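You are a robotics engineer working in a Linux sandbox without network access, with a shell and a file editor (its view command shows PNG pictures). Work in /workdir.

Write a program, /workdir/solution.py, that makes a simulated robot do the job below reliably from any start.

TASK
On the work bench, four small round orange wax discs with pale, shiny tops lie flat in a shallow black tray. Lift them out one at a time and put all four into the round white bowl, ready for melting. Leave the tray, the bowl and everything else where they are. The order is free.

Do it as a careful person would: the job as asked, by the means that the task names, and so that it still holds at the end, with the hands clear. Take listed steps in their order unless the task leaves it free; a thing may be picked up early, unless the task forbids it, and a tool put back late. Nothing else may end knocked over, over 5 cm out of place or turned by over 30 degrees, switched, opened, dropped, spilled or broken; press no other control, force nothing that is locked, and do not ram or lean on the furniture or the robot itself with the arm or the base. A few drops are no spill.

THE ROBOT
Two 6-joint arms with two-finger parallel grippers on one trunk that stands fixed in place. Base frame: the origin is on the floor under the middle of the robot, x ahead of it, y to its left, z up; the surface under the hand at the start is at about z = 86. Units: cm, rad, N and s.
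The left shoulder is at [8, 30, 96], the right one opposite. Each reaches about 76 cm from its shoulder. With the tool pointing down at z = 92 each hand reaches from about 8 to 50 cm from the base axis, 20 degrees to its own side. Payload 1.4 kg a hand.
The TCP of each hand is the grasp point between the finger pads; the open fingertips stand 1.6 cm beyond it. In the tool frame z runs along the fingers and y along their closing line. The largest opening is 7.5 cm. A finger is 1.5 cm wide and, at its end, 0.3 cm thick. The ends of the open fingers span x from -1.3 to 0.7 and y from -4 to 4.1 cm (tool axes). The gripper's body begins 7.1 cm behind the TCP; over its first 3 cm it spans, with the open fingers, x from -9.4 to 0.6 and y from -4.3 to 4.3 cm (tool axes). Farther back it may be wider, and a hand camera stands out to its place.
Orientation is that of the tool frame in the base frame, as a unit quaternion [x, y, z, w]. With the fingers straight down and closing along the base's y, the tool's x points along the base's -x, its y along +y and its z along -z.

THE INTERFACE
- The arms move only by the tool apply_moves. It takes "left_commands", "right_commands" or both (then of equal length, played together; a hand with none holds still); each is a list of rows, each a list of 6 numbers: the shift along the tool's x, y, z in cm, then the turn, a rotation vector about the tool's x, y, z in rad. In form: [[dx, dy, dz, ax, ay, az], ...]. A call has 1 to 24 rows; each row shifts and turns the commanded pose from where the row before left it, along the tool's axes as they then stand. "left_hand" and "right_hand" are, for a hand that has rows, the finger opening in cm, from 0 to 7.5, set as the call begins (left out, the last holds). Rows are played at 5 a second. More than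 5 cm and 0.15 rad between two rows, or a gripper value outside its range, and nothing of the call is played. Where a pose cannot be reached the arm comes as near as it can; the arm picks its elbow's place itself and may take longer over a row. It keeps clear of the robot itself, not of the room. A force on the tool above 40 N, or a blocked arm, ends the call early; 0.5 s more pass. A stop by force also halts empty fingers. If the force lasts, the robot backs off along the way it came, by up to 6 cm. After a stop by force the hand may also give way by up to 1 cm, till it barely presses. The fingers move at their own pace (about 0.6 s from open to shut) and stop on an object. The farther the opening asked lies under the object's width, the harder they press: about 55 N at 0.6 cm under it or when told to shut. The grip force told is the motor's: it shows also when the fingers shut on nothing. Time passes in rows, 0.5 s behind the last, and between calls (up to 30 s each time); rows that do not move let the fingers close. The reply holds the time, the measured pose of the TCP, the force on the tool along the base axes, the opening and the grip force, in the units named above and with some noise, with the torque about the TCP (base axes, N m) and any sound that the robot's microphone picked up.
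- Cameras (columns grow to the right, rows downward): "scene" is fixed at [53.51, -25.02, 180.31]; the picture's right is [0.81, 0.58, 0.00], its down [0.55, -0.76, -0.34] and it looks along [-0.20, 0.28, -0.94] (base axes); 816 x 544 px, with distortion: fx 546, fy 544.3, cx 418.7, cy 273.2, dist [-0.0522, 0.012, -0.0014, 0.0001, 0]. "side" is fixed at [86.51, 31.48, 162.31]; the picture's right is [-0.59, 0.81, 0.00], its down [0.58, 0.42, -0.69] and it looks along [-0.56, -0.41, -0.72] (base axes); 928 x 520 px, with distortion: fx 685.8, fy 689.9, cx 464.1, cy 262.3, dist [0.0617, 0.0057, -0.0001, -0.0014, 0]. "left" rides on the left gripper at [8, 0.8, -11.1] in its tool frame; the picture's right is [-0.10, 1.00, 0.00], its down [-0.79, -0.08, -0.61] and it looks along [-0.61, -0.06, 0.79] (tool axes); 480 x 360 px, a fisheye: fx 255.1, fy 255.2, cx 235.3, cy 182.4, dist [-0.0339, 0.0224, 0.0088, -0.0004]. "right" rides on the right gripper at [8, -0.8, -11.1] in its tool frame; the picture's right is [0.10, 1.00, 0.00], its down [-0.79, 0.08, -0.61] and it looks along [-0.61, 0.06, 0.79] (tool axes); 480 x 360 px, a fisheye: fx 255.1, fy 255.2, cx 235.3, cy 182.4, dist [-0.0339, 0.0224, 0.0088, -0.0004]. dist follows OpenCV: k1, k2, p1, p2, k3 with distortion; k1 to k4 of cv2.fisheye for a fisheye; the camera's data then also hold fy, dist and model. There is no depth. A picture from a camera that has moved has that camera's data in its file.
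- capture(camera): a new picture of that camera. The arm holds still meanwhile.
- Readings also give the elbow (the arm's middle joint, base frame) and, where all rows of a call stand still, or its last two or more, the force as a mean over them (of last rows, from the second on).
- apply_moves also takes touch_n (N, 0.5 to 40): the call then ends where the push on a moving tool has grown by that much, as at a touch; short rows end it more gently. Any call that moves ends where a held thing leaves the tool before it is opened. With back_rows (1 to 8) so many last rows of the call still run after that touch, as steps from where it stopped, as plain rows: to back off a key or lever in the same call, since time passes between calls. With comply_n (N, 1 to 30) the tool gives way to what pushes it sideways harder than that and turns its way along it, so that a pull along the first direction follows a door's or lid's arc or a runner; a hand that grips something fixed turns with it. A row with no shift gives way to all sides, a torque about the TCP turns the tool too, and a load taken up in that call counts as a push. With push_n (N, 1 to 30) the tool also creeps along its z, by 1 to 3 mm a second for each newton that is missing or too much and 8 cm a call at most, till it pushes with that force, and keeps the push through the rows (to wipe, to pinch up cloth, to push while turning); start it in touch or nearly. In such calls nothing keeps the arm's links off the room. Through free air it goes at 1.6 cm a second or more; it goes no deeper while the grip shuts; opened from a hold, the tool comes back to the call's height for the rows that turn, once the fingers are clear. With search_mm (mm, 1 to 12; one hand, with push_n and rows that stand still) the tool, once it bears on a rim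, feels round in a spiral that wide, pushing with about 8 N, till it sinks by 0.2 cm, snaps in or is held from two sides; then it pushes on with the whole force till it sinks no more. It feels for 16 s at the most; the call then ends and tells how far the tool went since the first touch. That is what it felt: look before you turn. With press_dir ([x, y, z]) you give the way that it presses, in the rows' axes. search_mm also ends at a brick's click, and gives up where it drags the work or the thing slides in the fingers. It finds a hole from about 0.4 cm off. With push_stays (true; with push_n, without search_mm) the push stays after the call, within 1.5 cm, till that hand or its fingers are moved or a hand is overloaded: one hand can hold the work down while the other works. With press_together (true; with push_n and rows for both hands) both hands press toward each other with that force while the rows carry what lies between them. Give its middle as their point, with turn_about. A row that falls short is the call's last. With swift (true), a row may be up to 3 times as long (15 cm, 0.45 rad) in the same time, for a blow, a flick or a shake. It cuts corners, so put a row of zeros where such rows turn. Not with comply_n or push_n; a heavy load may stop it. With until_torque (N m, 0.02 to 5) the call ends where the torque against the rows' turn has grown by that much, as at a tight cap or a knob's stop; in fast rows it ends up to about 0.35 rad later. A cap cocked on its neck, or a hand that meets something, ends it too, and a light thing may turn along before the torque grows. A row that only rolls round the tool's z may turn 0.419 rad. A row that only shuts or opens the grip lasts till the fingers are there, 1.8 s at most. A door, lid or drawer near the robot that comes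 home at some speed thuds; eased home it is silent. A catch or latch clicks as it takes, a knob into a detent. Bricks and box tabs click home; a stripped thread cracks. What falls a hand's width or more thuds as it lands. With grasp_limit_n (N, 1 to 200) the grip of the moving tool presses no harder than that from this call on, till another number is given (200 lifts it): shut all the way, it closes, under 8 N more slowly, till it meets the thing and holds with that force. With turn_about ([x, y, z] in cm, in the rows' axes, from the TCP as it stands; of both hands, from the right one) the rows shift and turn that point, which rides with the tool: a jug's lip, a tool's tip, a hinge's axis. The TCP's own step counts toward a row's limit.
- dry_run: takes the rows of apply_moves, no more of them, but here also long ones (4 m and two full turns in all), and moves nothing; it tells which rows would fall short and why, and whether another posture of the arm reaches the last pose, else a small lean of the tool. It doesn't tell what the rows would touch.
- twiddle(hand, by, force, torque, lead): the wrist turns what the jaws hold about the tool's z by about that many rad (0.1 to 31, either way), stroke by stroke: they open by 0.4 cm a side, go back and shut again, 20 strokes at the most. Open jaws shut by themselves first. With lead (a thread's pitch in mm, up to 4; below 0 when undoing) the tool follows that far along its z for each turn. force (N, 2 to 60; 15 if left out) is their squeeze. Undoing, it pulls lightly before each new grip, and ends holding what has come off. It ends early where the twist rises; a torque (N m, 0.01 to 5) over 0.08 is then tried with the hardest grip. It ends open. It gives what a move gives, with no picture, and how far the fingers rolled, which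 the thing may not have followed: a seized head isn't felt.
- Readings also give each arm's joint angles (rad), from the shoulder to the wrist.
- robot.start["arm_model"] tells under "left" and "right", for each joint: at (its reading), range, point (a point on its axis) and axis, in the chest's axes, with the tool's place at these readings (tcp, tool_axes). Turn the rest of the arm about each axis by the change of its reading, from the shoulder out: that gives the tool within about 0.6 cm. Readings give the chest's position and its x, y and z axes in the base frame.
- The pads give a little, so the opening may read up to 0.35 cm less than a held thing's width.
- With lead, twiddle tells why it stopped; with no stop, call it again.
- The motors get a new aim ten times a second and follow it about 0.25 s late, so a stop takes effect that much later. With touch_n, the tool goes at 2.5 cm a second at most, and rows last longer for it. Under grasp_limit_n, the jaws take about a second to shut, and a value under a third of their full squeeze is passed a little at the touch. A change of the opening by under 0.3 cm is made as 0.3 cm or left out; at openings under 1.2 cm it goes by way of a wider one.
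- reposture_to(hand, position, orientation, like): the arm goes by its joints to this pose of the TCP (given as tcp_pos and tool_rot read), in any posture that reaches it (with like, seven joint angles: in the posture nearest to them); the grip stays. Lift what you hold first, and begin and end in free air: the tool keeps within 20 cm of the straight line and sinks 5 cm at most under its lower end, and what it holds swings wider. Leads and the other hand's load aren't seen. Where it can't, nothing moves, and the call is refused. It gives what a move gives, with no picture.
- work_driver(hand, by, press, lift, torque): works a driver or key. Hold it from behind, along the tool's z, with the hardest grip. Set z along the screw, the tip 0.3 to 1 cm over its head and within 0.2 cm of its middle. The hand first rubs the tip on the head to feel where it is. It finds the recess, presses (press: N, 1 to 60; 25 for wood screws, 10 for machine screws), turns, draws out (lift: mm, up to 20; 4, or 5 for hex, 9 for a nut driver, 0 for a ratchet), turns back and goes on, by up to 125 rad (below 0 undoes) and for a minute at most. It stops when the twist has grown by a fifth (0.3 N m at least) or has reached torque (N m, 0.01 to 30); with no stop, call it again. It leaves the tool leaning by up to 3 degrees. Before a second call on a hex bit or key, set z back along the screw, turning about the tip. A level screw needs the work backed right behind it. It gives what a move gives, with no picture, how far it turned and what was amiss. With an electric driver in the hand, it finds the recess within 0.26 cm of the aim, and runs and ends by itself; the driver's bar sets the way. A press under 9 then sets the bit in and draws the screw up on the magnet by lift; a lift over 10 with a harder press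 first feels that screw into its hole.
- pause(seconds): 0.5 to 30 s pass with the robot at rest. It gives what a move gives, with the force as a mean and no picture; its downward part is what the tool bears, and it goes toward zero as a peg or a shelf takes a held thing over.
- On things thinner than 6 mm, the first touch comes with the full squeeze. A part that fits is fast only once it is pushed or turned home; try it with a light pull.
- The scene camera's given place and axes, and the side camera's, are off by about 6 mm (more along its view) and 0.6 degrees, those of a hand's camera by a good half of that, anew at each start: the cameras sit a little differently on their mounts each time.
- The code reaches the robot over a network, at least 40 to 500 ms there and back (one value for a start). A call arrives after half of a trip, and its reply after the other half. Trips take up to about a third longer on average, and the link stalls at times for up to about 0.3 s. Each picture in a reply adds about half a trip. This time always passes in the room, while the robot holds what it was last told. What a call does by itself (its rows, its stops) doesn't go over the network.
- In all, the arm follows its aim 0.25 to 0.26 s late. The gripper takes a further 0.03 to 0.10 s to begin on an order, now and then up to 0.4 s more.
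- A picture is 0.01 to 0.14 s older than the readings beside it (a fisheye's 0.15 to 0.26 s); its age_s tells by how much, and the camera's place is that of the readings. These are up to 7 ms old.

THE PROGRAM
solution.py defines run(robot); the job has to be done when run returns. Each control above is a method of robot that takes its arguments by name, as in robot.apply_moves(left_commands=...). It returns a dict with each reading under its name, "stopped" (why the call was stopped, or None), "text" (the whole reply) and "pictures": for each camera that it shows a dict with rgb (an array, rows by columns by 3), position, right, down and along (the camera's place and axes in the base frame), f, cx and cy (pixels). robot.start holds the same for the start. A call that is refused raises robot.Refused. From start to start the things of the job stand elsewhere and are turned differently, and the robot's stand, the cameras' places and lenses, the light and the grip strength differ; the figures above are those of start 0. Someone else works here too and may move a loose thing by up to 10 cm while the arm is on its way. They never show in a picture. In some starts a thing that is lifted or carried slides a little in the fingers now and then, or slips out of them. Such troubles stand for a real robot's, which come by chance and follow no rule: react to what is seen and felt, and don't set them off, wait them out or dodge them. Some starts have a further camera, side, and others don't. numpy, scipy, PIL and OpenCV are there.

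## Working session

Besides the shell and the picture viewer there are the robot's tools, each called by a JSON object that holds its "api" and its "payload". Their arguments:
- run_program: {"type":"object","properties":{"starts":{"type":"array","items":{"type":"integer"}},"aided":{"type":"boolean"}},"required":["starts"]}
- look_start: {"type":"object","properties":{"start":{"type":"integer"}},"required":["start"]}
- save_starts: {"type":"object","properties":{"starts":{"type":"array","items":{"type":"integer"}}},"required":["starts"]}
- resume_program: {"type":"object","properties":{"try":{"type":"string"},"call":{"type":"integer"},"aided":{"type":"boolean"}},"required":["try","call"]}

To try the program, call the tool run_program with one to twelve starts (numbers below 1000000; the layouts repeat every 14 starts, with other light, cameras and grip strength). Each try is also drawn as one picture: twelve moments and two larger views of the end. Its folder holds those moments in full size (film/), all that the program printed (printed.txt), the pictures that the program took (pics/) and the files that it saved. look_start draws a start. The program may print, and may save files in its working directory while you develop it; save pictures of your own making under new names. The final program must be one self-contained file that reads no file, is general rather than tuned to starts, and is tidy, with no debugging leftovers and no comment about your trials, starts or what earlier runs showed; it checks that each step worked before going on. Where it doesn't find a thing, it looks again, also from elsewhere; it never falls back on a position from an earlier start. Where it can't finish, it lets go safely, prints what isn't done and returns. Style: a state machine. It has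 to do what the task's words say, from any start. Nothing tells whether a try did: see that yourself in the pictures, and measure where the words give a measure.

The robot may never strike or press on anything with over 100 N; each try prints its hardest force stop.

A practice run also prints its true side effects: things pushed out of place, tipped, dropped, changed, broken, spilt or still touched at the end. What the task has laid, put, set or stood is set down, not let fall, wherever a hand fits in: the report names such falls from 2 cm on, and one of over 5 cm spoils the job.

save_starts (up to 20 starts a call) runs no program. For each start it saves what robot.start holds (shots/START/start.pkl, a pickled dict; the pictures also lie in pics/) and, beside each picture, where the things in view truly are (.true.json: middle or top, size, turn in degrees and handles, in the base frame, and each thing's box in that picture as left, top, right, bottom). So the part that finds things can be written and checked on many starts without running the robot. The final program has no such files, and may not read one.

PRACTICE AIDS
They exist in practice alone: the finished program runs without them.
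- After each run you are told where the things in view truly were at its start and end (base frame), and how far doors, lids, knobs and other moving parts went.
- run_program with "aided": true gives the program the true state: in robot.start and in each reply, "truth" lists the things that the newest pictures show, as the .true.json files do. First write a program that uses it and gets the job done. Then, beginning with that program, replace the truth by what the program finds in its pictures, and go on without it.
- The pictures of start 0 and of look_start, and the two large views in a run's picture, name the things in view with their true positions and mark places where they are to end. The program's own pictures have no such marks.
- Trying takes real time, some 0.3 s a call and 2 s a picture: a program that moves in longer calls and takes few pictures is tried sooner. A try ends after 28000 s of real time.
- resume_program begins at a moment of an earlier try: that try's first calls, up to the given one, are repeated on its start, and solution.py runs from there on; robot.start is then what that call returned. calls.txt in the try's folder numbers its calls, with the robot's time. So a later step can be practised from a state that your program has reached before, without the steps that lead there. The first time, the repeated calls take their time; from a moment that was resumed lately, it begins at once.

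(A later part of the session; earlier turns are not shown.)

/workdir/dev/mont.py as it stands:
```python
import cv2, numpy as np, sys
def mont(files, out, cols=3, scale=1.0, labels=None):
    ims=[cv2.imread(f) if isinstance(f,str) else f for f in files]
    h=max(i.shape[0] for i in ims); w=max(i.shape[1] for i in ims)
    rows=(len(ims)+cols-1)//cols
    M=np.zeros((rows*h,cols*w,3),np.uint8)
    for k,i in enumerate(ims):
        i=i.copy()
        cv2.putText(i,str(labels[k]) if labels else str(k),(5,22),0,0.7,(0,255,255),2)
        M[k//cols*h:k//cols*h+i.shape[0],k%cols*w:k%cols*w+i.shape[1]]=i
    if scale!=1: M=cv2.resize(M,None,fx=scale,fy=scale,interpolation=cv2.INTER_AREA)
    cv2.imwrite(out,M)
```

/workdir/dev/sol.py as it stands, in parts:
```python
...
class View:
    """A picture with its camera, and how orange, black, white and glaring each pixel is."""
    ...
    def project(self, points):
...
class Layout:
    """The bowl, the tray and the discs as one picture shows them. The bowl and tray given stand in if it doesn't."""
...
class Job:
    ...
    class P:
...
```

{"api": "run_program", "payload": {"starts": [102,103,104,105,106,107,108,109,110,111,112]}}

```text
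start 102: the program ran to its end; ended at 376 s after 213 calls; force stops 0; side effects: none; picture: runs/034_start102/film.png
truly, at the start (base frame, cm): wax disc middle [46.0, -17.0, 87.2], turned 90.0 degrees; washing bowl middle [49.6, 18.6, 89.1], turned -93.0 degrees; wax disc middle [46.0, -7.0, 87.2], turned 90.0 degrees; wax disc middle [52.0, -17.0, 87.2], turned 90.0 degrees; wax disc middle [52.0, -7.0, 87.2], turned 90.0 degrees; makeup tray middle [49.0, -12.0, 87.0], turned 90.0 degrees; tablet drawer middle [57.5, -43.6, 72.8], slid to 0.0 (shut 0.0, open 33.0); cleaning cloth middle [50.7, 48.2, 86.3], its own corners [[60.0, 41.6, 86.3], [57.2, 57.1, 86.3], [41.7, 54.6, 86.3], [44.5, 39.1, 86.4]], 100% lying open; pill crusher lever middle [72.0, -36.7, 95.6], turned to -75.0 degrees (shut -75.0, open 0.0); pill crusher middle [72.0, -40.5, 88.1], turned 0.0 degrees; saline bottle middle [73.0, -24.0, 91.4], turned -90.0 degrees; comb middle [65.0, 27.0, 86.2], turned -94.0 degrees; battery tester slider middle [68.7, -11.5, 88.9], slid to -0.0 (shut 0.0, open 1.4); saline bottle cap middle [73.0, -24.0, 96.3], turned -90.0 degrees; battery tester middle [67.0, -8.0, 87.5], turned -90.0 degrees; tablet middle [69.2, -52.3, 86.7], turned -90.0 degrees
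truly, at the end (base frame, cm): wax disc middle [50.6, 20.9, 87.2], turned 137.0 degrees; washing bowl middle [49.6, 18.6, 89.1], turned -93.0 degrees; wax disc middle [51.8, 17.4, 87.2], turned 119.0 degrees; wax disc middle [48.7, 16.0, 87.8], turned 129.0 degrees; wax disc middle [47.2, 19.2, 87.2], turned 124.0 degrees; cleaning cloth middle [50.7, 48.2, 86.3], its own corners [[60.0, 41.6, 86.3], [57.2, 57.1, 86.3], [41.7, 54.6, 86.3], [44.5, 39.1, 86.4]], 100% lying open; makeup tray middle [48.9, -13.1, 87.0], turned 91.0 degrees; folded glasses middle [55.0, 66.0, 88.1], turned -100.0 degrees; tablet drawer middle [57.5, -43.6, 72.8], slid to 0.0 (shut 0.0, open 33.0); water jug middle [68.0, 46.0, 92.3], turned 90.0 degrees; comb middle [65.0, 27.0, 86.2], turned -94.0 degrees; battery drawer middle [57.5, 51.2, 72.8], slid to 0.0 (shut 0.0, open 33.0); pill crusher lever middle [72.0, -36.7, 95.6], turned to -75.0 degrees (shut -75.0, open 0.0); tablet middle [69.2, -52.3, 86.7], turned -90.0 degrees; pill crusher middle [72.0, -40.5, 88.1], turned 0.0 degrees; second monday morning lid middle [46.1, -79.6, 88.1], turned to -0.0 degrees (shut 0.0, open 115.0)
truly, parts that move: tablet drawer slides from 0 (shut) to 330 (open) mm: 0 at the start, 0 to 0 on the way, 0 at the end; pill crusher lever turns from -75 (shut) to 0 (open) degrees: -75 at the start, -75 to -75 on the way, -75 at the end; battery tester slider slides from 0 (shut) to 14 (open) mm: -0 at the start, -0 to -0 on the way, -0 at the end; battery drawer slides from 0 (shut) to 330 (open) mm: 0 at the start, 0 to 0 on the way, 0 at the end; dental drawer slides from 0 (shut) to 330 (open) mm: 0 at the start, 0 to 0 on the way, 0 at the end; second monday morning lid turns from 0 (shut)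 to 115 (open) degrees: -0 at the start, -0 to -0 on the way, -0 at the end
Setback in approach: the disc is not where it was
Done: all discs are in the bowl.

start 103: the program ran to its end; ended at 297 s after 158 calls; force stops 0; side effects: none; picture: runs/034_start103/film.png
truly, at the start (base frame, cm): wax disc middle [45.2, -12.0, 87.2], turned 90.0 degrees; washing bowl middle [50.2, 22.7, 89.1], turned -84.0 degrees; wax disc middle [45.2, -2.0, 87.2], turned 90.0 degrees; wax disc middle [51.2, -12.0, 87.2], turned 90.0 degrees; wax disc middle [51.2, -2.0, 87.2], turned 90.0 degrees; makeup tray middle [48.2, -7.0, 87.0], turned 90.0 degrees; tablet drawer middle [57.5, -38.6, 72.8], slid to 0.0 (shut 0.0, open 33.0); cleaning cloth middle [50.7, 53.2, 86.3], its own corners [[60.0, 46.6, 86.3], [57.2, 62.1, 86.3], [41.7, 59.6, 86.3], [44.5, 44.1, 86.4]], 100% lying open; pill crusher middle [72.0, -35.5, 88.1], turned 0.0 degrees; pill crusher lever middle [72.0, -31.7, 95.6], turned to -75.0 degrees (shut -75.0, open 0.0); comb middle [64.2, 32.0, 86.2], turned -94.0 degrees; tablet middle [69.2, -47.3, 86.7], turned -90.0 degrees; saline bottle middle [73.0, -19.0, 91.4], turned -90.0 degrees; tablet middle [69.2, -50.5, 86.7], turned -90.0 degrees; saline bottle cap middle [73.0, -19.0, 96.3], turned -90.0 degrees; battery tester slider middle [67.9, -6.5, 88.9], slid to -0.0 (shut 0.0, open 1.4)
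truly, at the end (base frame, cm): wax disc middle [49.2, 20.3, 87.4], turned 124.0 degrees; washing bowl middle [50.2, 22.7, 89.1], turned -84.0 degrees; wax disc middle [52.3, 22.1, 87.2], turned 120.0 degrees; wax disc middle [51.7, 24.9, 87.9], turned 141.0 degrees; wax disc middle [48.1, 23.8, 87.2], turned 114.0 degrees; cleaning cloth middle [50.7, 53.2, 86.3], its own corners [[60.0, 46.6, 86.3], [57.2, 62.1, 86.3], [41.7, 59.6, 86.3], [44.5, 44.1, 86.4]], 100% lying open; comb middle [64.2, 32.0, 86.2], turned -94.0 degrees; tablet drawer middle [57.5, -38.6, 72.8], slid to 0.0 (shut 0.0, open 33.0); water jug middle [67.2, 51.0, 92.3], turned 90.0 degrees; second monday morning lid middle [46.1, -74.6, 88.1], turned to -0.0 degrees (shut 0.0, open 115.0); makeup tray middle [48.5, -7.3, 87.0], turned 90.0 degrees; folded glasses middle [55.0, 71.0, 88.1], turned -100.0 degrees; battery drawer middle [57.5, 56.2, 72.8], slid to 0.0 (shut 0.0, open 33.0); tablet middle [69.2, -47.3, 86.7], turned -90.0 degrees; second tuesday morning lid middle [46.3, -77.4, 88.1], turned to -0.0 degrees (shut 0.0, open 115.0); tablet middle [69.2, -50.5, 86.7], turned -90.0 degrees
truly, parts that move: tablet drawer slides from 0 (shut) to 330 (open) mm: 0 at the start, 0 to 0 on the way, 0 at the end; pill crusher lever turns from -75 (shut) to 0 (open) degrees: -75 at the start, -75 to -75 on the way, -75 at the end; battery tester slider slides from 0 (shut) to 14 (open) mm: -0 at the start, -0 to -0 on the way, -0 at the end; second monday morning lid turns from 0 (shut) to 115 (open) degrees: -0 at the start, -0 to -0 on the way, -0 at the end; battery drawer slides from 0 (shut) to 330 (open) mm: 0 at the start, 0 to 0 on the way, 0 at the end; second tuesday morning lid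 turns from 0 (shut) to 115 (open) degrees: -0 at the start, -0 to -0 on the way, -0 at the end; dental drawer slides from 0 (shut) to 330 (open) mm: 0 at the start, 0 to 0 on the way, 0 at the end
Done: all discs are in the bowl.

start 104: the program ran to its end; ended at 335 s after 215 calls; force stops 0; side effects: none; picture: runs/034_start104/film.png
truly, at the start (base frame, cm): wax disc middle [50.0, -18.5, 87.2], turned 90.0 degrees; washing bowl middle [51.1, 13.4, 89.1], turned -18.0 degrees; wax disc middle [50.0, -8.5, 87.2], turned 90.0 degrees; wax disc middle [56.0, -18.5, 87.2], turned 90.0 degrees; wax disc middle [56.0, -8.5, 87.2], turned 90.0 degrees; makeup tray middle [53.0, -13.5, 87.0], turned 90.0 degrees; tablet drawer middle [57.5, -38.6, 72.8], slid to 0.0 (shut 0.0, open 33.0); cleaning cloth middle [50.7, 53.2, 86.3], its own corners [[60.0, 46.6, 86.3], [57.2, 62.1, 86.3], [41.7, 59.6, 86.3], [44.5, 44.1, 86.4]], 100% lying open; comb middle [69.0, 25.5, 86.2], turned -94.0 degrees; dental drawer middle [57.5, 8.5, 72.8], slid to 0.0 (shut 0.0, open 33.0); pill crusher middle [72.0, -35.5, 88.1], turned 0.0 degrees; pill crusher lever middle [72.0, -31.7, 95.6], turned to -75.0 degrees (shut -75.0, open 0.0); tablet middle [69.2, -47.3, 86.7], turned -90.0 degrees; saline bottle middle [73.0, -19.0, 91.4], turned -90.0 degrees; water jug middle [72.0, 44.5, 92.3], turned 90.0 degrees; battery drawer middle [57.5, 56.2, 72.8], slid to 0.0 (shut 0.0, open 33.0)
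truly, at the end (base frame, cm): wax disc middle [49.6, 11.5, 87.2], turned 118.0 degrees; washing bowl middle [51.1, 13.4, 89.1], turned -18.0 degrees; wax disc middle [53.2, 12.8, 87.2], turned 114.0 degrees; wax disc middle [49.2, 12.1, 88.8], turned 125.0 degrees; wax disc middle [49.5, 15.3, 87.2], turned 122.0 degrees; cleaning cloth middle [50.7, 53.2, 86.3], its own corners [[60.0, 46.6, 86.3], [57.2, 62.1, 86.3], [41.7, 59.6, 86.3], [44.5, 44.1, 86.4]], 100% lying open; makeup tray middle [53.2, -13.4, 87.0], turned 90.0 degrees; tablet drawer middle [57.5, -38.6, 72.8], slid to 0.0 (shut 0.0, open 33.0); second monday morning lid middle [46.1, -74.6, 88.1], turned to -0.0 degrees (shut 0.0, open 115.0); battery drawer middle [57.5, 56.2, 72.8], slid to 0.0 (shut 0.0, open 33.0); tablet middle [69.2, -47.3, 86.7], turned -90.0 degrees; tablet middle [69.2, -50.5, 86.7], turned -90.0 degrees; second tuesday morning lid middle [46.3, -77.4, 88.1], turned to -0.0 degrees (shut 0.0, open 115.0); pill crusher lever middle [72.0, -31.7, 95.6], turned to -75.0 degrees (shut -75.0, open 0.0); water jug middle [72.0, 44.5, 92.3], turned 90.0 degrees; tablet middle [69.2, -53.7, 86.7], turned -90.0 degrees
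truly, parts that move: tablet drawer slides from 0 (shut) to 330 (open) mm: 0 at the start, 0 to 0 on the way, 0 at the end; dental drawer slides from 0 (shut) to 330 (open) mm: 0 at the start, 0 to 0 on the way, 0 at the end; pill crusher lever turns from -75 (shut) to 0 (open) degrees: -75 at the start, -75 to -75 on the way, -75 at the end; battery drawer slides from 0 (shut) to 330 (open) mm: 0 at the start, 0 to 0 on the way, 0 at the end; battery tester slider slides from 0 (shut) to 14 (open) mm: -0 at the start, -0 to -0 on the way, -0 at the end; second monday morning lid turns from 0 (shut) to 115 (open) degrees: -0 at the start, -0 to -0 on the way, -0 at the end; second tuesday morning lid turns from 0 (shut) to 115 (open) degrees: -0 at the start, -0 to -0 on the way, -0 at the end
Done: all discs are in the bowl.

start 105: the program ran to its end; ended at 349 s after 210 calls; force stops 0; side effects: none; picture: runs/034_start105/film.png
truly, at the start (base frame, cm): wax disc middle [50.0, -17.4, 87.2], turned 90.0 degrees; washing bowl middle [48.9, 22.8, 89.1], turned -79.0 degrees; wax disc middle [50.0, -7.4, 87.2], turned 90.0 degrees; wax disc middle [56.0, -17.4, 87.2], turned 90.0 degrees; wax disc middle [56.0, -7.4, 87.2], turned 90.0 degrees; makeup tray middle [53.0, -12.4, 87.0], turned 90.0 degrees; tablet drawer middle [57.5, -38.6, 72.8], slid to 0.0 (shut 0.0, open 33.0); cleaning cloth middle [50.7, 53.2, 86.3], its own corners [[60.0, 46.6, 86.3], [57.2, 62.1, 86.3], [41.7, 59.6, 86.3], [44.5, 44.1, 86.4]], 100% lying open; pill crusher middle [72.0, -35.5, 88.1], turned 0.0 degrees; pill crusher lever middle [72.0, -31.7, 95.6], turned to -75.0 degrees (shut -75.0, open 0.0); tablet middle [69.2, -47.3, 86.7], turned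 -90.0 degrees; saline bottle middle [73.0, -19.0, 91.4], turned -90.0 degrees; tablet middle [69.2, -50.5, 86.7], turned -90.0 degrees; saline bottle cap middle [73.0, -19.0, 96.3], turned -90.0 degrees; tablet middle [72.8, -47.3, 86.7], turned -90.0 degrees; tablet dish middle [71.0, -50.5, 86.6], turned -90.0 degrees
truly, at the end (base frame, cm): wax disc middle [48.9, 25.5, 87.9], turned 136.0 degrees; washing bowl middle [48.9, 22.8, 89.1], turned -79.0 degrees; wax disc middle [51.2, 21.9, 87.2], turned 124.0 degrees; wax disc middle [47.5, 21.1, 88.0], turned 139.0 degrees; wax disc middle [46.6, 23.6, 87.2], turned 133.0 degrees; cleaning cloth middle [50.7, 53.2, 86.3], its own corners [[60.0, 46.6, 86.3], [57.2, 62.1, 86.3], [41.7, 59.6, 86.3], [44.5, 44.1, 86.4]], 100% lying open; makeup tray middle [53.5, -13.3, 87.0], turned 89.0 degrees; tablet drawer middle [57.5, -38.6, 72.8], slid to 0.0 (shut 0.0, open 33.0); second monday morning lid middle [46.1, -74.6, 88.1], turned to -0.0 degrees (shut 0.0, open 115.0); battery drawer middle [57.5, 56.2, 72.8], slid to 0.0 (shut 0.0, open 33.0); folded glasses middle [55.0, 71.0, 88.1], turned -100.0 degrees; tablet middle [69.2, -47.3, 86.7], turned -90.0 degrees; second tuesday morning lid middle [46.3, -77.4, 88.1], turned to -0.0 degrees (shut 0.0, open 115.0); tablet middle [69.2, -50.5, 86.7], turned -90.0 degrees; comb middle [69.0, 26.6, 86.2], turned -94.0 degrees; water jug middle [72.0, 45.6, 92.3], turned 90.0 degrees
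truly, parts that move: tablet drawer slides from 0 (shut) to 330 (open) mm: 0 at the start, 0 to 0 on the way, 0 at the end; pill crusher lever turns from -75 (shut) to 0 (open) degrees: -75 at the start, -75 to -75 on the way, -75 at the end; battery tester slider slides from 0 (shut) to 14 (open) mm: -0 at the start, -0 to -0 on the way, -0 at the end; battery drawer slides from 0 (shut) to 330 (open) mm: 0 at the start, 0 to 0 on the way, 0 at the end; dental drawer slides from 0 (shut) to 330 (open) mm: 0 at the start, 0 to 0 on the way, 0 at the end; second monday morning lid turns from 0 (shut) to 115 (open) degrees: -0 at the start, -0 to -0 on the way, -0 at the end; second tuesday morning lid turns from 0 (shut) to 115 (open) degrees: -0 at the start, -0 to -0 on the way, -0 at the end
Done: all discs are in the bowl.

start 106: the program ran to its end; ended at 319 s after 207 calls; force stops 0; side effects: none; picture: runs/034_start106/film.png
truly, at the start (base frame, cm): wax disc middle [50.0, -18.3, 87.2], turned 90.0 degrees; washing bowl middle [53.6, 19.6, 89.1], turned -104.0 degrees; wax disc middle [50.0, -8.3, 87.2], turned 90.0 degrees; wax disc middle [56.0, -18.3, 87.2], turned 90.0 degrees; wax disc middle [56.0, -8.3, 87.2], turned 90.0 degrees; makeup tray middle [53.0, -13.3, 87.0], turned 90.0 degrees; tablet drawer middle [57.5, -38.6, 72.8], slid to 0.0 (shut 0.0, open 33.0); cleaning cloth middle [50.7, 53.2, 86.3], its own corners [[60.0, 46.6, 86.3], [57.2, 62.1, 86.3], [41.7, 59.6, 86.3], [44.5, 44.1, 86.4]], 100% lying open; comb middle [69.0, 25.7, 86.2], turned -94.0 degrees; dental drawer middle [57.5, 8.5, 72.8], slid to 0.0 (shut 0.0, open 33.0); pill crusher middle [72.0, -35.5, 88.1], turned 0.0 degrees; pill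 crusher lever middle [72.0, -31.7, 95.6], turned to -75.0 degrees (shut -75.0, open 0.0); tablet middle [69.2, -47.3, 86.7], turned -90.0 degrees; saline bottle middle [73.0, -19.0, 91.4], turned -90.0 degrees; battery drawer middle [57.5, 56.2, 72.8], slid to 0.0 (shut 0.0, open 33.0); water jug middle [72.0, 44.7, 92.3], turned 90.0 degrees
truly, at the end (base frame, cm): wax disc middle [53.7, 22.4, 87.9], turned 134.0 degrees; washing bowl middle [53.6, 19.6, 89.1], turned -104.0 degrees; wax disc middle [56.1, 19.1, 87.2], turned 123.0 degrees; wax disc middle [52.8, 17.2, 87.2], turned 126.0 degrees; wax disc middle [51.4, 20.8, 87.2], turned 112.0 degrees; cleaning cloth middle [50.7, 53.2, 86.3], its own corners [[60.0, 46.6, 86.3], [57.2, 62.1, 86.3], [41.7, 59.6, 86.3], [44.5, 44.1, 86.4]], 100% lying open; makeup tray middle [53.5, -13.9, 87.0], turned 90.0 degrees; tablet drawer middle [57.5, -38.6, 72.8], slid to 0.0 (shut 0.0, open 33.0); second monday morning lid middle [46.1, -74.6, 88.1], turned to -0.0 degrees (shut 0.0, open 115.0); folded glasses middle [55.0, 71.0, 88.1], turned -100.0 degrees; battery drawer middle [57.5, 56.2, 72.8], slid to 0.0 (shut 0.0, open 33.0); tablet middle [69.2, -47.3, 86.7], turned -90.0 degrees; second tuesday morning lid middle [46.3, -77.4, 88.1], turned to -0.0 degrees (shut 0.0, open 115.0); tablet middle [69.2, -50.5, 86.7], turned -90.0 degrees; water jug middle [72.0, 44.7, 92.3], turned 90.0 degrees; pill crusher lever middle [72.0, -31.7, 95.6], turned to -75.0 degrees (shut -75.0, open 0.0)
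truly, parts that move: tablet drawer slides from 0 (shut) to 330 (open) mm: 0 at the start, 0 to 0 on the way, 0 at the end; dental drawer slides from 0 (shut) to 330 (open) mm: 0 at the start, 0 to 0 on the way, 0 at the end; pill crusher lever turns from -75 (shut) to 0 (open) degrees: -75 at the start, -75 to -75 on the way, -75 at the end; battery drawer slides from 0 (shut) to 330 (open) mm: 0 at the start, 0 to 0 on the way, 0 at the end; battery tester slider slides from 0 (shut) to 14 (open) mm: -0 at the start, -0 to -0 on the way, -0 at the end; second monday morning lid turns from 0 (shut) to 115 (open) degrees: -0 at the start, -0 to -0 on the way, -0 at the end; second tuesday morning lid turns from 0 (shut) to 115 (open) degrees: -0 at the start, -0 to -0 on the way, -0 at the end
Setback in approach: the disc is not where it was
Setback in relay: stopped in row 6 (right hand): the held thing left the tool; the commanded pose is now the measured one
Done: all discs are in the bowl.

start 107: the program ran to its end; ended at 319 s after 183 calls; force stops 0; side effects: none; picture: runs/034_start107/film.png
truly, at the start (base frame, cm): wax disc middle [45.0, -17.7, 87.2], turned 90.0 degrees; washing bowl middle [47.5, 17.7, 89.1], turned 148.0 degrees; wax disc middle [45.0, -7.7, 87.2], turned 90.0 degrees; wax disc middle [51.0, -17.7, 87.2], turned 90.0 degrees; wax disc middle [51.0, -7.7, 87.2], turned 90.0 degrees; makeup tray middle [48.0, -12.7, 87.0], turned 90.0 degrees; cleaning cloth middle [45.7, 53.2, 86.3], its own corners [[55.0, 46.6, 86.3], [52.2, 62.1, 86.3], [36.7, 59.6, 86.3], [39.5, 44.1, 86.4]], 100% lying open; tablet drawer middle [52.5, -38.6, 72.8], slid to 0.0 (shut 0.0, open 33.0); comb middle [64.0, 26.3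, 86.2], turned -94.0 degrees; dental drawer middle [52.5, 8.5, 72.8], slid to 0.0 (shut 0.0, open 33.0); pill crusher middle [67.0, -35.5, 88.1], turned 0.0 degrees; pill crusher lever middle [67.0, -31.7, 95.6], turned to -75.0 degrees (shut -75.0, open 0.0); battery drawer middle [52.5, 56.2, 72.8], slid to 0.0 (shut 0.0, open 33.0); tablet middle [64.2, -47.3, 86.7], turned -90.0 degrees; saline bottle middle [68.0, -19.0, 91.4], turned -90.0 degrees; tablet middle [64.2, -50.5, 86.7], turned -90.0 degrees
truly, at the end (base frame, cm): wax disc middle [46.7, 15.5, 87.2], turned 147.0 degrees; washing bowl middle [47.5, 17.7, 89.1], turned 148.0 degrees; wax disc middle [50.0, 17.6, 87.2], turned 117.0 degrees; wax disc middle [48.5, 20.5, 87.9], turned 140.0 degrees; wax disc middle [45.6, 19.1, 87.2], turned 123.0 degrees; cleaning cloth middle [45.7, 53.2, 86.3], its own corners [[55.0, 46.6, 86.3], [52.2, 62.1, 86.3], [36.7, 59.6, 86.3], [39.5, 44.1, 86.4]], 100% lying open; tablet drawer middle [52.5, -38.6, 72.8], slid to 0.0 (shut 0.0, open 33.0); makeup tray middle [48.5, -12.7, 87.0], turned 89.0 degrees; tablet middle [64.2, -47.3, 86.7], turned -90.0 degrees; second monday morning lid middle [41.1, -74.6, 88.1], turned to -0.0 degrees (shut 0.0, open 115.0); tablet middle [64.2, -50.5, 86.7], turned -90.0 degrees; water jug middle [67.0, 45.3, 92.3], turned 90.0 degrees; pill crusher lever middle [67.0, -31.7, 95.6], turned to -75.0 degrees (shut -75.0, open 0.0); battery drawer middle [52.5, 56.2, 72.8], slid to 0.0 (shut 0.0, open 33.0); tablet middle [64.2, -53.7, 86.7], turned -90.0 degrees; comb middle [64.0, 26.3, 86.2], turned -94.0 degrees
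truly, parts that move: tablet drawer slides from 0 (shut) to 330 (open) mm: 0 at the start, 0 to 0 on the way, 0 at the end; dental drawer slides from 0 (shut) to 330 (open) mm: 0 at the start, 0 to 0 on the way, 0 at the end; pill crusher lever turns from -75 (shut) to 0 (open) degrees: -75 at the start, -75 to -75 on the way, -75 at the end; battery drawer slides from 0 (shut) to 330 (open) mm: 0 at the start, 0 to 0 on the way, 0 at the end; second monday morning lid turns from 0 (shut) to 115 (open) degrees: -0 at the start, -0 to -0 on the way, -0 at the end; battery tester slider slides from 0 (shut) to 14 (open) mm: -0 at the start, -0 to -0 on the way, -0 at the end
Done: all discs are in the bowl.

start 108: the program ran to its end; ended at 232 s after 112 calls; force stops 0; side effects: none; picture: runs/034_start108/film.png
truly, at the start (base frame, cm): wax disc middle [40.5, -12.0, 87.2], turned 90.0 degrees; washing bowl middle [44.4, 31.0, 89.1], turned 33.0 degrees; wax disc middle [40.5, -2.0, 87.2], turned 90.0 degrees; wax disc middle [46.5, -12.0, 87.2], turned 90.0 degrees; wax disc middle [46.5, -2.0, 87.2], turned 90.0 degrees; tablet drawer middle [52.5, -38.6, 72.8], slid to 0.0 (shut 0.0, open 33.0); makeup tray middle [43.5, -7.0, 87.0], turned 90.0 degrees; cleaning cloth middle [45.7, 53.2, 86.3], its own corners [[55.0, 46.6, 86.3], [52.2, 62.1, 86.3], [36.7, 59.6, 86.3], [39.5, 44.1, 86.4]], 100% lying open; pill crusher middle [67.0, -35.5, 88.1], turned 0.0 degrees; pill crusher lever middle [67.0, -31.7, 95.6], turned to -75.0 degrees (shut -75.0, open 0.0); comb middle [59.5, 32.0, 86.2], turned -94.0 degrees; tablet middle [64.2, -47.3, 86.7], turned -90.0 degrees; saline bottle middle [68.0, -19.0, 91.4], turned -90.0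 degrees; saline bottle cap middle [68.0, -19.0, 96.3], turned -90.0 degrees; tablet middle [64.2, -50.5, 86.7], turned -90.0 degrees; tablet middle [67.8, -47.3, 86.7], turned -90.0 degrees
truly, at the end (base frame, cm): wax disc middle [44.3, 28.6, 87.2], turned 136.0 degrees; washing bowl middle [44.4, 31.0, 89.1], turned 33.0 degrees; wax disc middle [46.9, 31.3, 87.2], turned 135.0 degrees; wax disc middle [43.9, 33.8, 88.1], turned 132.0 degrees; wax disc middle [42.1, 32.2, 87.2], turned 133.0 degrees; cleaning cloth middle [45.7, 53.2, 86.3], its own corners [[55.0, 46.6, 86.3], [52.2, 62.1, 86.3], [36.7, 59.6, 86.3], [39.5, 44.1, 86.4]], 100% lying open; comb middle [59.5, 32.0, 86.2], turned -94.0 degrees; tablet drawer middle [52.5, -38.6, 72.8], slid to 0.0 (shut 0.0, open 33.0); water jug middle [62.5, 51.0, 92.3], turned 90.0 degrees; tablet middle [64.2, -47.3, 86.7], turned -90.0 degrees; makeup tray middle [43.9, -6.7, 87.0], turned 89.0 degrees; tablet middle [64.2, -50.5, 86.7], turned -90.0 degrees; pill crusher lever middle [67.0, -31.7, 95.6], turned to -75.0 degrees (shut -75.0, open 0.0); battery drawer middle [52.5, 56.2, 72.8], slid to 0.0 (shut 0.0, open 33.0); folded glasses middle [50.0, 71.0, 88.1], turned -100.0 degrees; second monday morning lid middle [41.1, -74.6, 88.1], turned to -0.0 degrees (shut 0.0, open 115.0)
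truly, parts that move: tablet drawer slides from 0 (shut) to 330 (open) mm: 0 at the start, 0 to 0 on the way, 0 at the end; pill crusher lever turns from -75 (shut) to 0 (open) degrees: -75 at the start, -75 to -75 on the way, -75 at the end; battery tester slider slides from 0 (shut) to 14 (open) mm: -0 at the start, -0 to -0 on the way, -0 at the end; second monday morning lid turns from 0 (shut) to 115 (open) degrees: -0 at the start, -0 to -0 on the way, -0 at the end; battery drawer slides from 0 (shut) to 330 (open) mm: 0 at the start, 0 to 0 on the way, 0 at the end; dental drawer slides from 0 (shut) to 330 (open) mm: 0 at the start, 0 to 0 on the way, 0 at the end
Done: all discs are in the bowl.

start 109: the program ran to its end; ended at 339 s after 187 calls; force stops 0; side effects: none; picture: runs/034_start109/film.png
truly, at the start (base frame, cm): wax disc middle [45.0, -17.4, 87.2], turned 90.0 degrees; washing bowl middle [49.1, 23.9, 89.1], turned 43.0 degrees; wax disc middle [45.0, -7.4, 87.2], turned 90.0 degrees; wax disc middle [51.0, -17.4, 87.2], turned 90.0 degrees; wax disc middle [51.0, -7.4, 87.2], turned 90.0 degrees; makeup tray middle [48.0, -12.4, 87.0], turned 90.0 degrees; cleaning cloth middle [45.7, 53.2, 86.3], its own corners [[55.0, 46.6, 86.3], [52.2, 62.1, 86.3], [36.7, 59.6, 86.3], [39.5, 44.1, 86.4]], 100% lying open; tablet drawer middle [52.5, -38.6, 72.8], slid to 0.0 (shut 0.0, open 33.0); comb middle [64.0, 26.6, 86.2], turned -94.0 degrees; dental drawer middle [52.5, 8.5, 72.8], slid to 0.0 (shut 0.0, open 33.0); pill crusher middle [67.0, -35.5, 88.1], turned 0.0 degrees; pill crusher lever middle [67.0, -31.7, 95.6], turned to -75.0 degrees (shut -75.0, open 0.0); battery drawer middle [52.5, 56.2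, 72.8], slid to 0.0 (shut 0.0, open 33.0); tablet middle [64.2, -47.3, 86.7], turned -90.0 degrees; saline bottle middle [68.0, -19.0, 91.4], turned -90.0 degrees; tablet middle [64.2, -50.5, 86.7], turned -90.0 degrees
truly, at the end (base frame, cm): wax disc middle [49.1, 21.4, 87.2], turned 153.0 degrees; washing bowl middle [49.1, 23.9, 89.1], turned 43.0 degrees; wax disc middle [51.6, 24.4, 87.2], turned 128.0 degrees; wax disc middle [48.6, 26.6, 88.0], turned 132.0 degrees; wax disc middle [46.8, 24.9, 87.2], turned 130.0 degrees; cleaning cloth middle [45.7, 53.2, 86.3], its own corners [[55.0, 46.6, 86.3], [52.2, 62.1, 86.3], [36.7, 59.6, 86.3], [39.5, 44.1, 86.4]], 100% lying open; tablet drawer middle [52.5, -38.6, 72.8], slid to 0.0 (shut 0.0, open 33.0); makeup tray middle [48.6, -12.0, 87.0], turned 88.0 degrees; tablet middle [64.2, -47.3, 86.7], turned -90.0 degrees; water jug middle [67.0, 45.6, 92.3], turned 90.0 degrees; second monday morning lid middle [41.1, -74.6, 88.1], turned to -0.0 degrees (shut 0.0, open 115.0); tablet middle [64.2, -50.5, 86.7], turned -90.0 degrees; comb middle [64.0, 26.6, 86.2], turned -94.0 degrees; pill crusher lever middle [67.0, -31.7, 95.6], turned to -75.0 degrees (shut -75.0, open 0.0); folded glasses middle [50.0, 71.0, 88.1], turned -100.0 degrees; tablet middle [64.2, -53.7, 86.7], turned -90.0 degrees
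truly, parts that move: tablet drawer slides from 0 (shut) to 330 (open) mm: 0 at the start, 0 to 0 on the way, 0 at the end; dental drawer slides from 0 (shut) to 330 (open) mm: 0 at the start, 0 to 0 on the way, 0 at the end; pill crusher lever turns from -75 (shut) to 0 (open) degrees: -75 at the start, -75 to -75 on the way, -75 at the end; battery drawer slides from 0 (shut) to 330 (open) mm: 0 at the start, 0 to 0 on the way, 0 at the end; battery tester slider slides from 0 (shut) to 14 (open) mm: -0 at the start, -0 to -0 on the way, -0 at the end; second monday morning lid turns from 0 (shut) to 115 (open) degrees: -0 at the start, -0 to -0 on the way, -0 at the end
Setback in approach: the disc is not where it was
Done: all discs are in the bowl.

start 110: the program ran to its end; ended at 347 s after 222 calls; force stops 0; side effects: none; picture: runs/034_start110/film.png
truly, at the start (base frame, cm): wax disc middle [55.0, -17.2, 87.2], turned 90.0 degrees; washing bowl middle [55.5, 21.0, 89.1], turned 155.0 degrees; wax disc middle [55.0, -7.2, 87.2], turned 90.0 degrees; wax disc middle [61.0, -17.2, 87.2], turned 90.0 degrees; wax disc middle [61.0, -7.2, 87.2], turned 90.0 degrees; makeup tray middle [58.0, -12.2, 87.0], turned 90.0 degrees; cleaning cloth middle [55.7, 53.2, 86.3], its own corners [[65.0, 46.6, 86.3], [62.2, 62.1, 86.3], [46.7, 59.6, 86.3], [49.5, 44.1, 86.4]], 100% lying open; tablet drawer middle [62.5, -38.6, 72.8], slid to 0.0 (shut 0.0, open 33.0); comb middle [74.0, 26.8, 86.2], turned -94.0 degrees; dental drawer middle [62.5, 8.5, 72.8], slid to 0.0 (shut 0.0, open 33.0); pill crusher middle [77.0, -35.5, 88.1], turned 0.0 degrees; battery drawer middle [62.5, 56.2, 72.8], slid to 0.0 (shut 0.0, open 33.0);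 pill crusher lever middle [77.0, -31.7, 95.6], turned to -75.0 degrees (shut -75.0, open 0.0); tablet middle [74.2, -47.3, 86.7], turned -90.0 degrees; saline bottle middle [78.0, -19.0, 91.4], turned -90.0 degrees; tablet middle [74.2, -50.5, 86.7], turned -90.0 degrees
truly, at the end (base frame, cm): wax disc middle [54.9, 18.6, 87.2], turned 121.0 degrees; washing bowl middle [55.5, 21.0, 89.1], turned 155.0 degrees; wax disc middle [58.0, 20.9, 87.2], turned 119.0 degrees; wax disc middle [54.7, 19.2, 88.8], turned 128.0 degrees; wax disc middle [53.2, 22.1, 87.2], turned 108.0 degrees; cleaning cloth middle [55.7, 53.2, 86.3], its own corners [[65.0, 46.6, 86.3], [62.2, 62.1, 86.3], [46.7, 59.6, 86.3], [49.5, 44.1, 86.4]], 100% lying open; second monday morning lid middle [51.1, -74.6, 88.1], turned to -0.0 degrees (shut 0.0, open 115.0); tablet drawer middle [62.5, -38.6, 72.8], slid to 0.0 (shut 0.0, open 33.0); makeup tray middle [58.8, -12.7, 87.0], turned 89.0 degrees; second tuesday morning lid middle [51.3, -77.4, 88.1], turned to -0.0 degrees (shut 0.0, open 115.0); folded glasses middle [60.0, 71.0, 88.1], turned -100.0 degrees
truly, parts that move: tablet drawer slides from 0 (shut) to 330 (open) mm: 0 at the start, 0 to 0 on the way, 0 at the end; dental drawer slides from 0 (shut) to 330 (open) mm: 0 at the start, 0 to 0 on the way, 0 at the end; battery drawer slides from 0 (shut) to 330 (open) mm: 0 at the start, 0 to 0 on the way, 0 at the end; pill crusher lever turns from -75 (shut) to 0 (open) degrees: -75 at the start, -75 to -75 on the way, -75 at the end; battery tester slider slides from 0 (shut) to 14 (open) mm: -0 at the start, -0 to -0 on the way, -0 at the end; second monday morning lid turns from 0 (shut) to 115 (open) degrees: -0 at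 the start, -0 to -0 on the way, -0 at the end; second tuesday morning lid turns from 0 (shut) to 115 (open) degrees: -0 at the start, -0 to -0 on the way, -0 at the end
Setback in approach: the fingers don't get in beside the disc
Done: all discs are in the bowl.

start 111: the program ran to its end; ended at 248 s after 138 calls; force stops 0; side effects: none; picture: runs/034_start111/film.png
truly, at the start (base frame, cm): wax disc middle [41.0, -12.0, 87.2], turned 90.0 degrees; washing bowl middle [45.5, 21.3, 89.1], turned -82.0 degrees; wax disc middle [41.0, -2.0, 87.2], turned 90.0 degrees; wax disc middle [47.0, -12.0, 87.2], turned 90.0 degrees; wax disc middle [47.0, -2.0, 87.2], turned 90.0 degrees; tablet drawer middle [52.5, -38.6, 72.8], slid to 0.0 (shut 0.0, open 33.0); makeup tray middle [44.0, -7.0, 87.0], turned 90.0 degrees; pill crusher middle [67.0, -35.5, 88.1], turned 0.0 degrees; pill crusher lever middle [67.0, -31.7, 95.6], turned to -75.0 degrees (shut -75.0, open 0.0); cleaning cloth middle [45.7, 53.2, 86.3], its own corners [[55.0, 46.6, 86.3], [52.2, 62.1, 86.3], [36.7, 59.6, 86.3], [39.5, 44.1, 86.4]], 100% lying open; comb middle [60.0, 32.0, 86.2], turned -94.0 degrees; tablet middle [64.2, -47.3, 86.7], turned -90.0 degrees; saline bottle middle [68.0, -19.0, 91.4], turned -90.0 degrees; saline bottle cap middle [68.0, -19.0, 96.3], turned -90.0 degrees; tablet middle [64.2, -50.5, 86.7], turned -90.0 degrees; tablet middle [67.8, -47.3, 86.7], turned -90.0 degrees
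truly, at the end (base frame, cm): wax disc middle [45.4, 24.1, 87.9], turned 125.0 degrees; washing bowl middle [45.5, 21.3, 89.1], turned -82.0 degrees; wax disc middle [47.6, 20.7, 87.2], turned 120.0 degrees; wax disc middle [46.3, 18.5, 88.0], turned 115.0 degrees; wax disc middle [43.1, 22.3, 87.2], turned 117.0 degrees; cleaning cloth middle [45.7, 53.2, 86.3], its own corners [[55.0, 46.6, 86.3], [52.2, 62.1, 86.3], [36.7, 59.6, 86.3], [39.5, 44.1, 86.4]], 100% lying open; comb middle [60.0, 32.0, 86.2], turned -94.0 degrees; tablet drawer middle [52.5, -38.6, 72.8], slid to 0.0 (shut 0.0, open 33.0); water jug middle [63.0, 51.0, 92.3], turned 90.0 degrees; tablet middle [64.2, -47.3, 86.7], turned -90.0 degrees; makeup tray middle [44.4, -6.8, 87.0], turned 89.0 degrees; folded glasses middle [50.0, 71.0, 88.1], turned -100.0 degrees; pill crusher lever middle [67.0, -31.7, 95.6], turned to -75.0 degrees (shut -75.0, open 0.0); second monday morning lid middle [41.1, -74.6, 88.1], turned to -0.0 degrees (shut 0.0, open 115.0); pill crusher middle [67.0, -35.5, 88.1], turned 0.0 degrees; tablet dish middle [66.0, -50.5, 86.6], turned -90.0 degrees
truly, parts that move: tablet drawer slides from 0 (shut) to 330 (open) mm: 0 at the start, 0 to 0 on the way, 0 at the end; pill crusher lever turns from -75 (shut) to 0 (open) degrees: -75 at the start, -75 to -75 on the way, -75 at the end; second monday morning lid turns from 0 (shut) to 115 (open) degrees: -0 at the start, -0 to -0 on the way, -0 at the end; battery drawer slides from 0 (shut) to 330 (open) mm: 0 at the start, 0 to 0 on the way, 0 at the end; battery tester slider slides from 0 (shut) to 14 (open) mm: -0 at the start, -0 to -0 on the way, -0 at the end; dental drawer slides from 0 (shut) to 330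 (open) mm: 0 at the start, 0 to 0 on the way, 0 at the end
Done: all discs are in the bowl.

start 112: the program ran to its end; ended at 435 s after 223 calls; force stops 0; side effects: none; picture: runs/034_start112/film.png
truly, at the start (base frame, cm): wax disc middle [50.0, -22.2, 87.2], turned 90.0 degrees; washing bowl middle [47.1, 11.2, 89.1], turned -47.0 degrees; wax disc middle [50.0, -12.2, 87.2], turned 90.0 degrees; wax disc middle [56.0, -22.2, 87.2], turned 90.0 degrees; wax disc middle [56.0, -12.2, 87.2], turned 90.0 degrees; makeup tray middle [53.0, -17.2, 87.0], turned 90.0 degrees; cleaning cloth middle [50.7, 48.2, 86.3], its own corners [[60.0, 41.6, 86.3], [57.2, 57.1, 86.3], [41.7, 54.6, 86.3], [44.5, 39.1, 86.4]], 100% lying open; tablet drawer middle [57.5, -43.6, 72.8], slid to 0.0 (shut 0.0, open 33.0); comb middle [69.0, 21.8, 86.2], turned -94.0 degrees; battery drawer middle [57.5, 51.2, 72.8], slid to 0.0 (shut 0.0, open 33.0); pill crusher lever middle [72.0, -36.7, 95.6], turned to -75.0 degrees (shut -75.0, open 0.0); pill crusher middle [72.0, -40.5, 88.1], turned 0.0 degrees; water jug middle [72.0, 40.8, 92.3], turned 90.0 degrees; saline bottle middle [73.0, -24.0, 91.4], turned -90.0 degrees; saline bottle cap middle [73.0, -24.0, 96.3], turned -90.0 degrees; battery tester middle [71.0, -13.2, 87.5], turned -90.0 degrees
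truly, at the end (base frame, cm): wax disc middle [45.6, 9.1, 87.6], turned 111.0 degrees; washing bowl middle [47.1, 11.2, 89.1], turned -47.0 degrees; wax disc middle [49.0, 10.2, 87.2], turned 111.0 degrees; wax disc middle [47.5, 13.6, 88.0], turned 118.0 degrees; wax disc middle [45.3, 12.5, 87.2], turned 111.0 degrees; cleaning cloth middle [50.7, 48.2, 86.3], its own corners [[60.0, 41.6, 86.3], [57.2, 57.1, 86.3], [41.7, 54.6, 86.3], [44.5, 39.1, 86.4]], 100% lying open; makeup tray middle [53.9, -17.8, 87.0], turned 88.0 degrees; folded glasses middle [55.0, 66.0, 88.1], turned -100.0 degrees; tablet drawer middle [57.5, -43.6, 72.8], slid to 0.0 (shut 0.0, open 33.0); battery drawer middle [57.5, 51.2, 72.8], slid to 0.0 (shut 0.0, open 33.0); pill crusher lever middle [72.0, -36.7, 95.6], turned to -75.0 degrees (shut -75.0, open 0.0); water jug middle [72.0, 40.8, 92.3], turned 90.0 degrees; tablet middle [69.2, -52.3, 86.7], turned -90.0 degrees; pill crusher middle [72.0, -40.5, 88.1], turned 0.0 degrees; tablet middle [69.2, -55.5, 86.7], turned -90.0 degrees; second monday morning lid middle [46.1, -79.6, 88.1], turned to -0.0 degrees (shut 0.0, open 115.0)
truly, parts that move: tablet drawer slides from 0 (shut) to 330 (open) mm: 0 at the start, 0 to 0 on the way, 0 at the end; battery drawer slides from 0 (shut) to 330 (open) mm: 0 at the start, 0 to 0 on the way, 0 at the end; pill crusher lever turns from -75 (shut) to 0 (open) degrees: -75 at the start, -75 to -75 on the way, -75 at the end; battery tester slider slides from 0 (shut) to 14 (open) mm: -0 at the start, -0 to -0 on the way, -0 at the end; dental drawer slides from 0 (shut) to 330 (open) mm: 0 at the start, 0 to 0 on the way, 0 at the end; second monday morning lid turns from 0 (shut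) to 115 (open) degrees: -0 at the start, -0 to -0 on the way, -0 at the end
Done: all discs are in the bowl.
```

```bash
cd /workdir/dev && ls ../runs/034_start104/film | tail -4; ls ../runs/034_start104/pics | tail -4; ls ../runs/034_start104/pics | wc -l; python3 - <<'EOF'
import sys,glob,os,json; sys.path.insert(0,'/workdir/dev')
from sol import *
import sol
from mont import mont
from PIL import Image
def load(f):
    p=json.load(open(f[:-4]+'.json')); p['rgb']=np.array(Image.open(f).convert('RGB')); return p
ims=[];lab=[]
for d in sorted(glob.glob('/workdir/runs/03[34]_*')):
    f=sorted(glob.glob(d+'/pics/*scene.png'))
    if not f: print(d,'no pics'); continue
    try: p=load(f[-1])
    except Exception as e: print(e); break
    v=View(p); L=Layout(v); u=v.project(L.bowl+[1,-16,-3]); s=0.9
    M=np.array([[s,0,150-s*u[0]],[0,s,150-s*u[1]]]); ims.append(cv2.warpAffine(np.ascontiguousarray(p['rgb'][...,::-1]),M,(300,300))); lab.append(d[-3:])
    print(d[-3:],len(L.inside),len(L.outside),end=' | ')
if ims: mont(ims,'/workdir/dev/o.png',4,1,lab)
EOF
```

```text
08_231s.png
09_272s.png
10_325s.png
11_335s.png
230_left.json
230_left.png
244_scene.json
244_scene.png
114
101 4 0 | 102 4 0 | 103 3 0 | 104 3 0 | 105 3 0 | 106 4 0 | 107 4 0 | 108 3 0 | 109 3 0 | 110 3 0 | 111 3 0 | 112 3 0 | 
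```

View /workdir/dev/o.png

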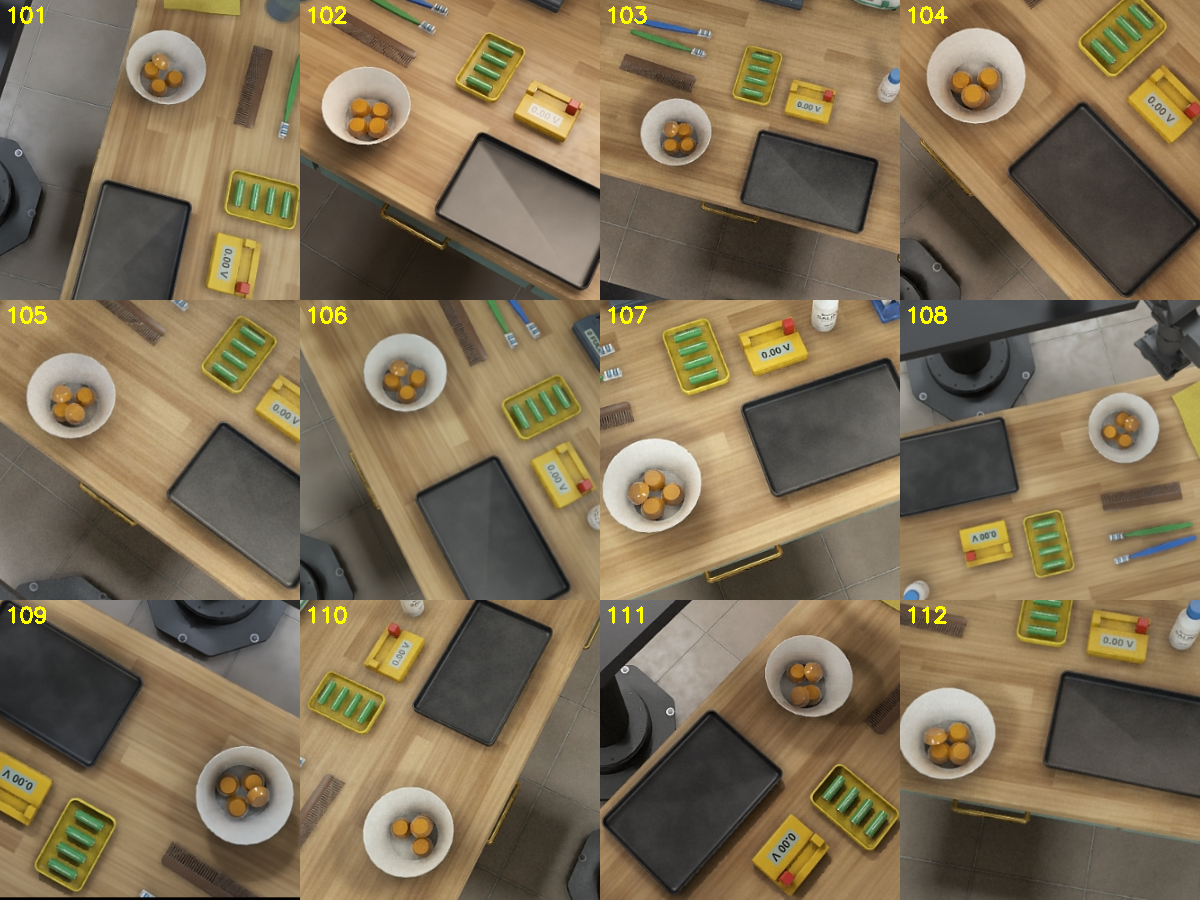

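```bash
cd /workdir/dev && cat > t_un.py <<'EOF'
import sys,glob,os,json
from sol import *
import sol
from PIL import Image
from multiprocessing import Pool
np.set_printoptions(precision=1,suppress=True,linewidth=200)
def load(f):
    p=json.load(open(f[:-4]+'.json')); p['rgb']=np.array(Image.open(f).convert('RGB')); return p
def one(d):
    F=sorted(glob.glob(d+'/pics/*.png')); out=['== '+d[-3:]]
    for i,f in enumerate(F):
        # a survey picture is a scene picture followed by another scene picture or an approach
        if f.endswith('scene.png') and (i+1==len(F) or F[i+1].endswith('scene.png')) and not (i and F[i-1].endswith('scene.png') and False):
            L=Layout(View(load(f)))
            n=0
            for g in F[i+2:]:
                if g.endswith('scene.png'): break
                n+=1
            out.append('%s looks %d out %s in %s'%(os.path.basename(f)[:3],n,' '.join('(%.0f,%.0f)'%tuple(p[:2]) for p in sorted(L.outside,key=lambda p:round(p[0]/3)*100+p[1])),' '.join('(%.1f,%.1f)'%tuple((p-L.bowl)[:2]) for p in L.inside)))
    return '\n'.join(out)
if __name__=='__main__':
    with Pool(2) as P: print('\n'.join(P.map(one,[glob.glob('../runs/03[3-9]_start'+a)[0] for a in sys.argv[1:]])))
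EOF
python3 t_un.py 101 102 104 106 109 110
```

```text
== 101
006 looks 3 out (47,-16) (47,-6) (53,-16) (53,-6) in 
039 looks 3 out (47,-16) (53,-16) (53,-6) in (2.5,-0.1)
070 looks 3 out (46,-3) (47,-17) (53,-17) in (2.5,-0.1)
103 looks 3 out (47,-17) (53,-17) in (2.3,-0.1) (-2.3,0.5)
129 looks 3 out (46,-3) (53,-17) in (2.5,-0.1) (-2.3,0.5)
159 looks 1 out (53,-17) in (2.5,0.1) (-2.5,0.5) (0.1,-2.7)
166 looks 3 out (53,-12) in (2.7,0.1) (-2.5,0.5) (0.1,-2.8)
193 looks 3 out (46,-3) in (2.7,0.1) (-2.5,0.5) (0.1,-2.7)
222 looks 0 out  in (2.7,-0.1) (-2.5,0.7) (-0.3,-2.8) (-0.9,3.1)
== 102
006 looks 3 out (46,-17) (46,-7) (52,-17) (52,-7) in 
041 looks 3 out (46,-17) (52,-17) (52,-7) in (2.1,-0.7)
070 looks 3 out (46,-18) (45,-3) (52,-18) in (2.1,-0.7)
103 looks 3 out (46,-18) (52,-18) in (2.1,-0.7) (-2.1,0.9)
128 looks 1 out (45,-4) (52,-18) in (2.1,-0.7) (-2.1,0.9)
136 looks 3 out (48,-10) (52,-18) in (2.1,-0.7) (-2.1,0.9)
163 looks 3 out (45,-6) (52,-18) in (2.1,-0.7) (-2.1,0.9)
193 looks 3 out (52,-18) in (2.1,-1.3) (-2.5,0.5) (0.9,2.3)
247 looks 0 out  in (0.9,2.3) (-2.5,0.5) (1.9,-1.5) (-0.9,-2.3)
== 104
006 looks 3 out (49,-19) (49,-9) (55,-19) (55,-9) in 
037 looks 3 out (49,-19) (49,-5) (55,-19) (55,-9) in 
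070 looks 3 out (50,-19) (56,-19) (55,-9) in (1.9,-0.9)
101 looks 3 out (49,-19) (49,-6) (55,-19) in (1.9,-0.9)
131 looks 3 out (50,-19) (56,-19) in (1.9,-0.7) (-1.9,1.1)
157 looks 3 out (48,-5) (56,-19) in (1.9,-0.7) (-1.9,1.3)
186 looks 3 out (56,-19) in (1.9,-0.7) (-2.1,1.1)
212 looks 3 out (48,-6) in (1.9,-0.7) (-2.1,1.1)
244 looks 0 out  in (2.1,-0.7) (-1.8,1.7) (-1.8,-1.7)
== 106
006 looks 3 out (50,-18) (50,-8) (56,-18) (56,-8) in 
035 looks 3 out (49,-4) (50,-18) (56,-18) (56,-8) in 
066 looks 1 out (50,-18) (56,-18) (56,-8) in (2.1,-0.7)
074 looks 3 out (50,-18) (51,-4) (56,-18) in (2.1,-0.7)
104 looks 3 out (50,-18) (56,-18) in (2.1,-0.7) (-2.4,0.9)
126 looks 3 out (50,-12) (56,-19) in (2.1,-0.9) (-2.4,0.9)
153 looks 3 out (49,-5) (56,-19) in (2.1,-0.7) (-2.1,0.9)
183 looks 3 out (56,-19) in (2.3,-0.5) (-2.4,0.7)
207 looks 3 out (50,-5) in (2.3,-0.5) (-2.4,0.7)
235 looks 0 out  in (2.5,-0.7) (-2.4,0.9) (-0.9,-2.5) (-0.1,2.7)
== 109
006 looks 3 out (45,-19) (45,-9) (51,-19) (51,-9) in 
039 looks 3 out (45,-19) (51,-19) (51,-9) in (2.3,0.1)
068 looks 3 out (45,-19) (44,-4) (51,-19) in (2.3,0.1)
102 looks 3 out (45,-19) (51,-19) in (2.5,0.3) (-2.1,0.7)
128 looks 3 out (45,-4) (51,-19) in (2.5,0.3) (-2.1,0.7)
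156 looks 3 out (51,-18) in (-2.1,0.9) (2.5,0.5) (0.1,-2.5)
180 looks 1 out (44,-4) in (-2.1,0.9) (2.5,0.5) (0.1,-2.5)
187 looks 3 out (50,-6) in (-2.1,1.1) (2.5,0.5) (0.1,-2.5)
217 looks 0 out  in (2.5,0.5) (0.1,-2.5) (-2.1,1.1)
== 110
006 looks 3 out (54,-18) (54,-7) (60,-17) (60,-7) in 
034 looks 3 out (54,-18) (54,-4) (60,-18) (60,-8) in 
066 looks 3 out (55,-18) (61,-18) (61,-8) in (2.3,-0.3)
095 looks 3 out (55,-18) (54,-4) (61,-18) in (2.3,-0.1)
127 looks 3 out (55,-18) (61,-18) in (2.3,-0.3) (-2.4,0.7)
156 looks 3 out (54,-4) (61,-18) in (2.3,-0.3) (-2.4,0.7)
184 looks 3 out (61,-18) in (2.3,-0.3) (-2.1,0.7)
211 looks 2 out (54,-4) in (2.3,-0.3) (-2.1,0.7)
251 looks 0 out  in (2.5,-0.1) (-2.3,0.9) (-0.8,-2.1)
```

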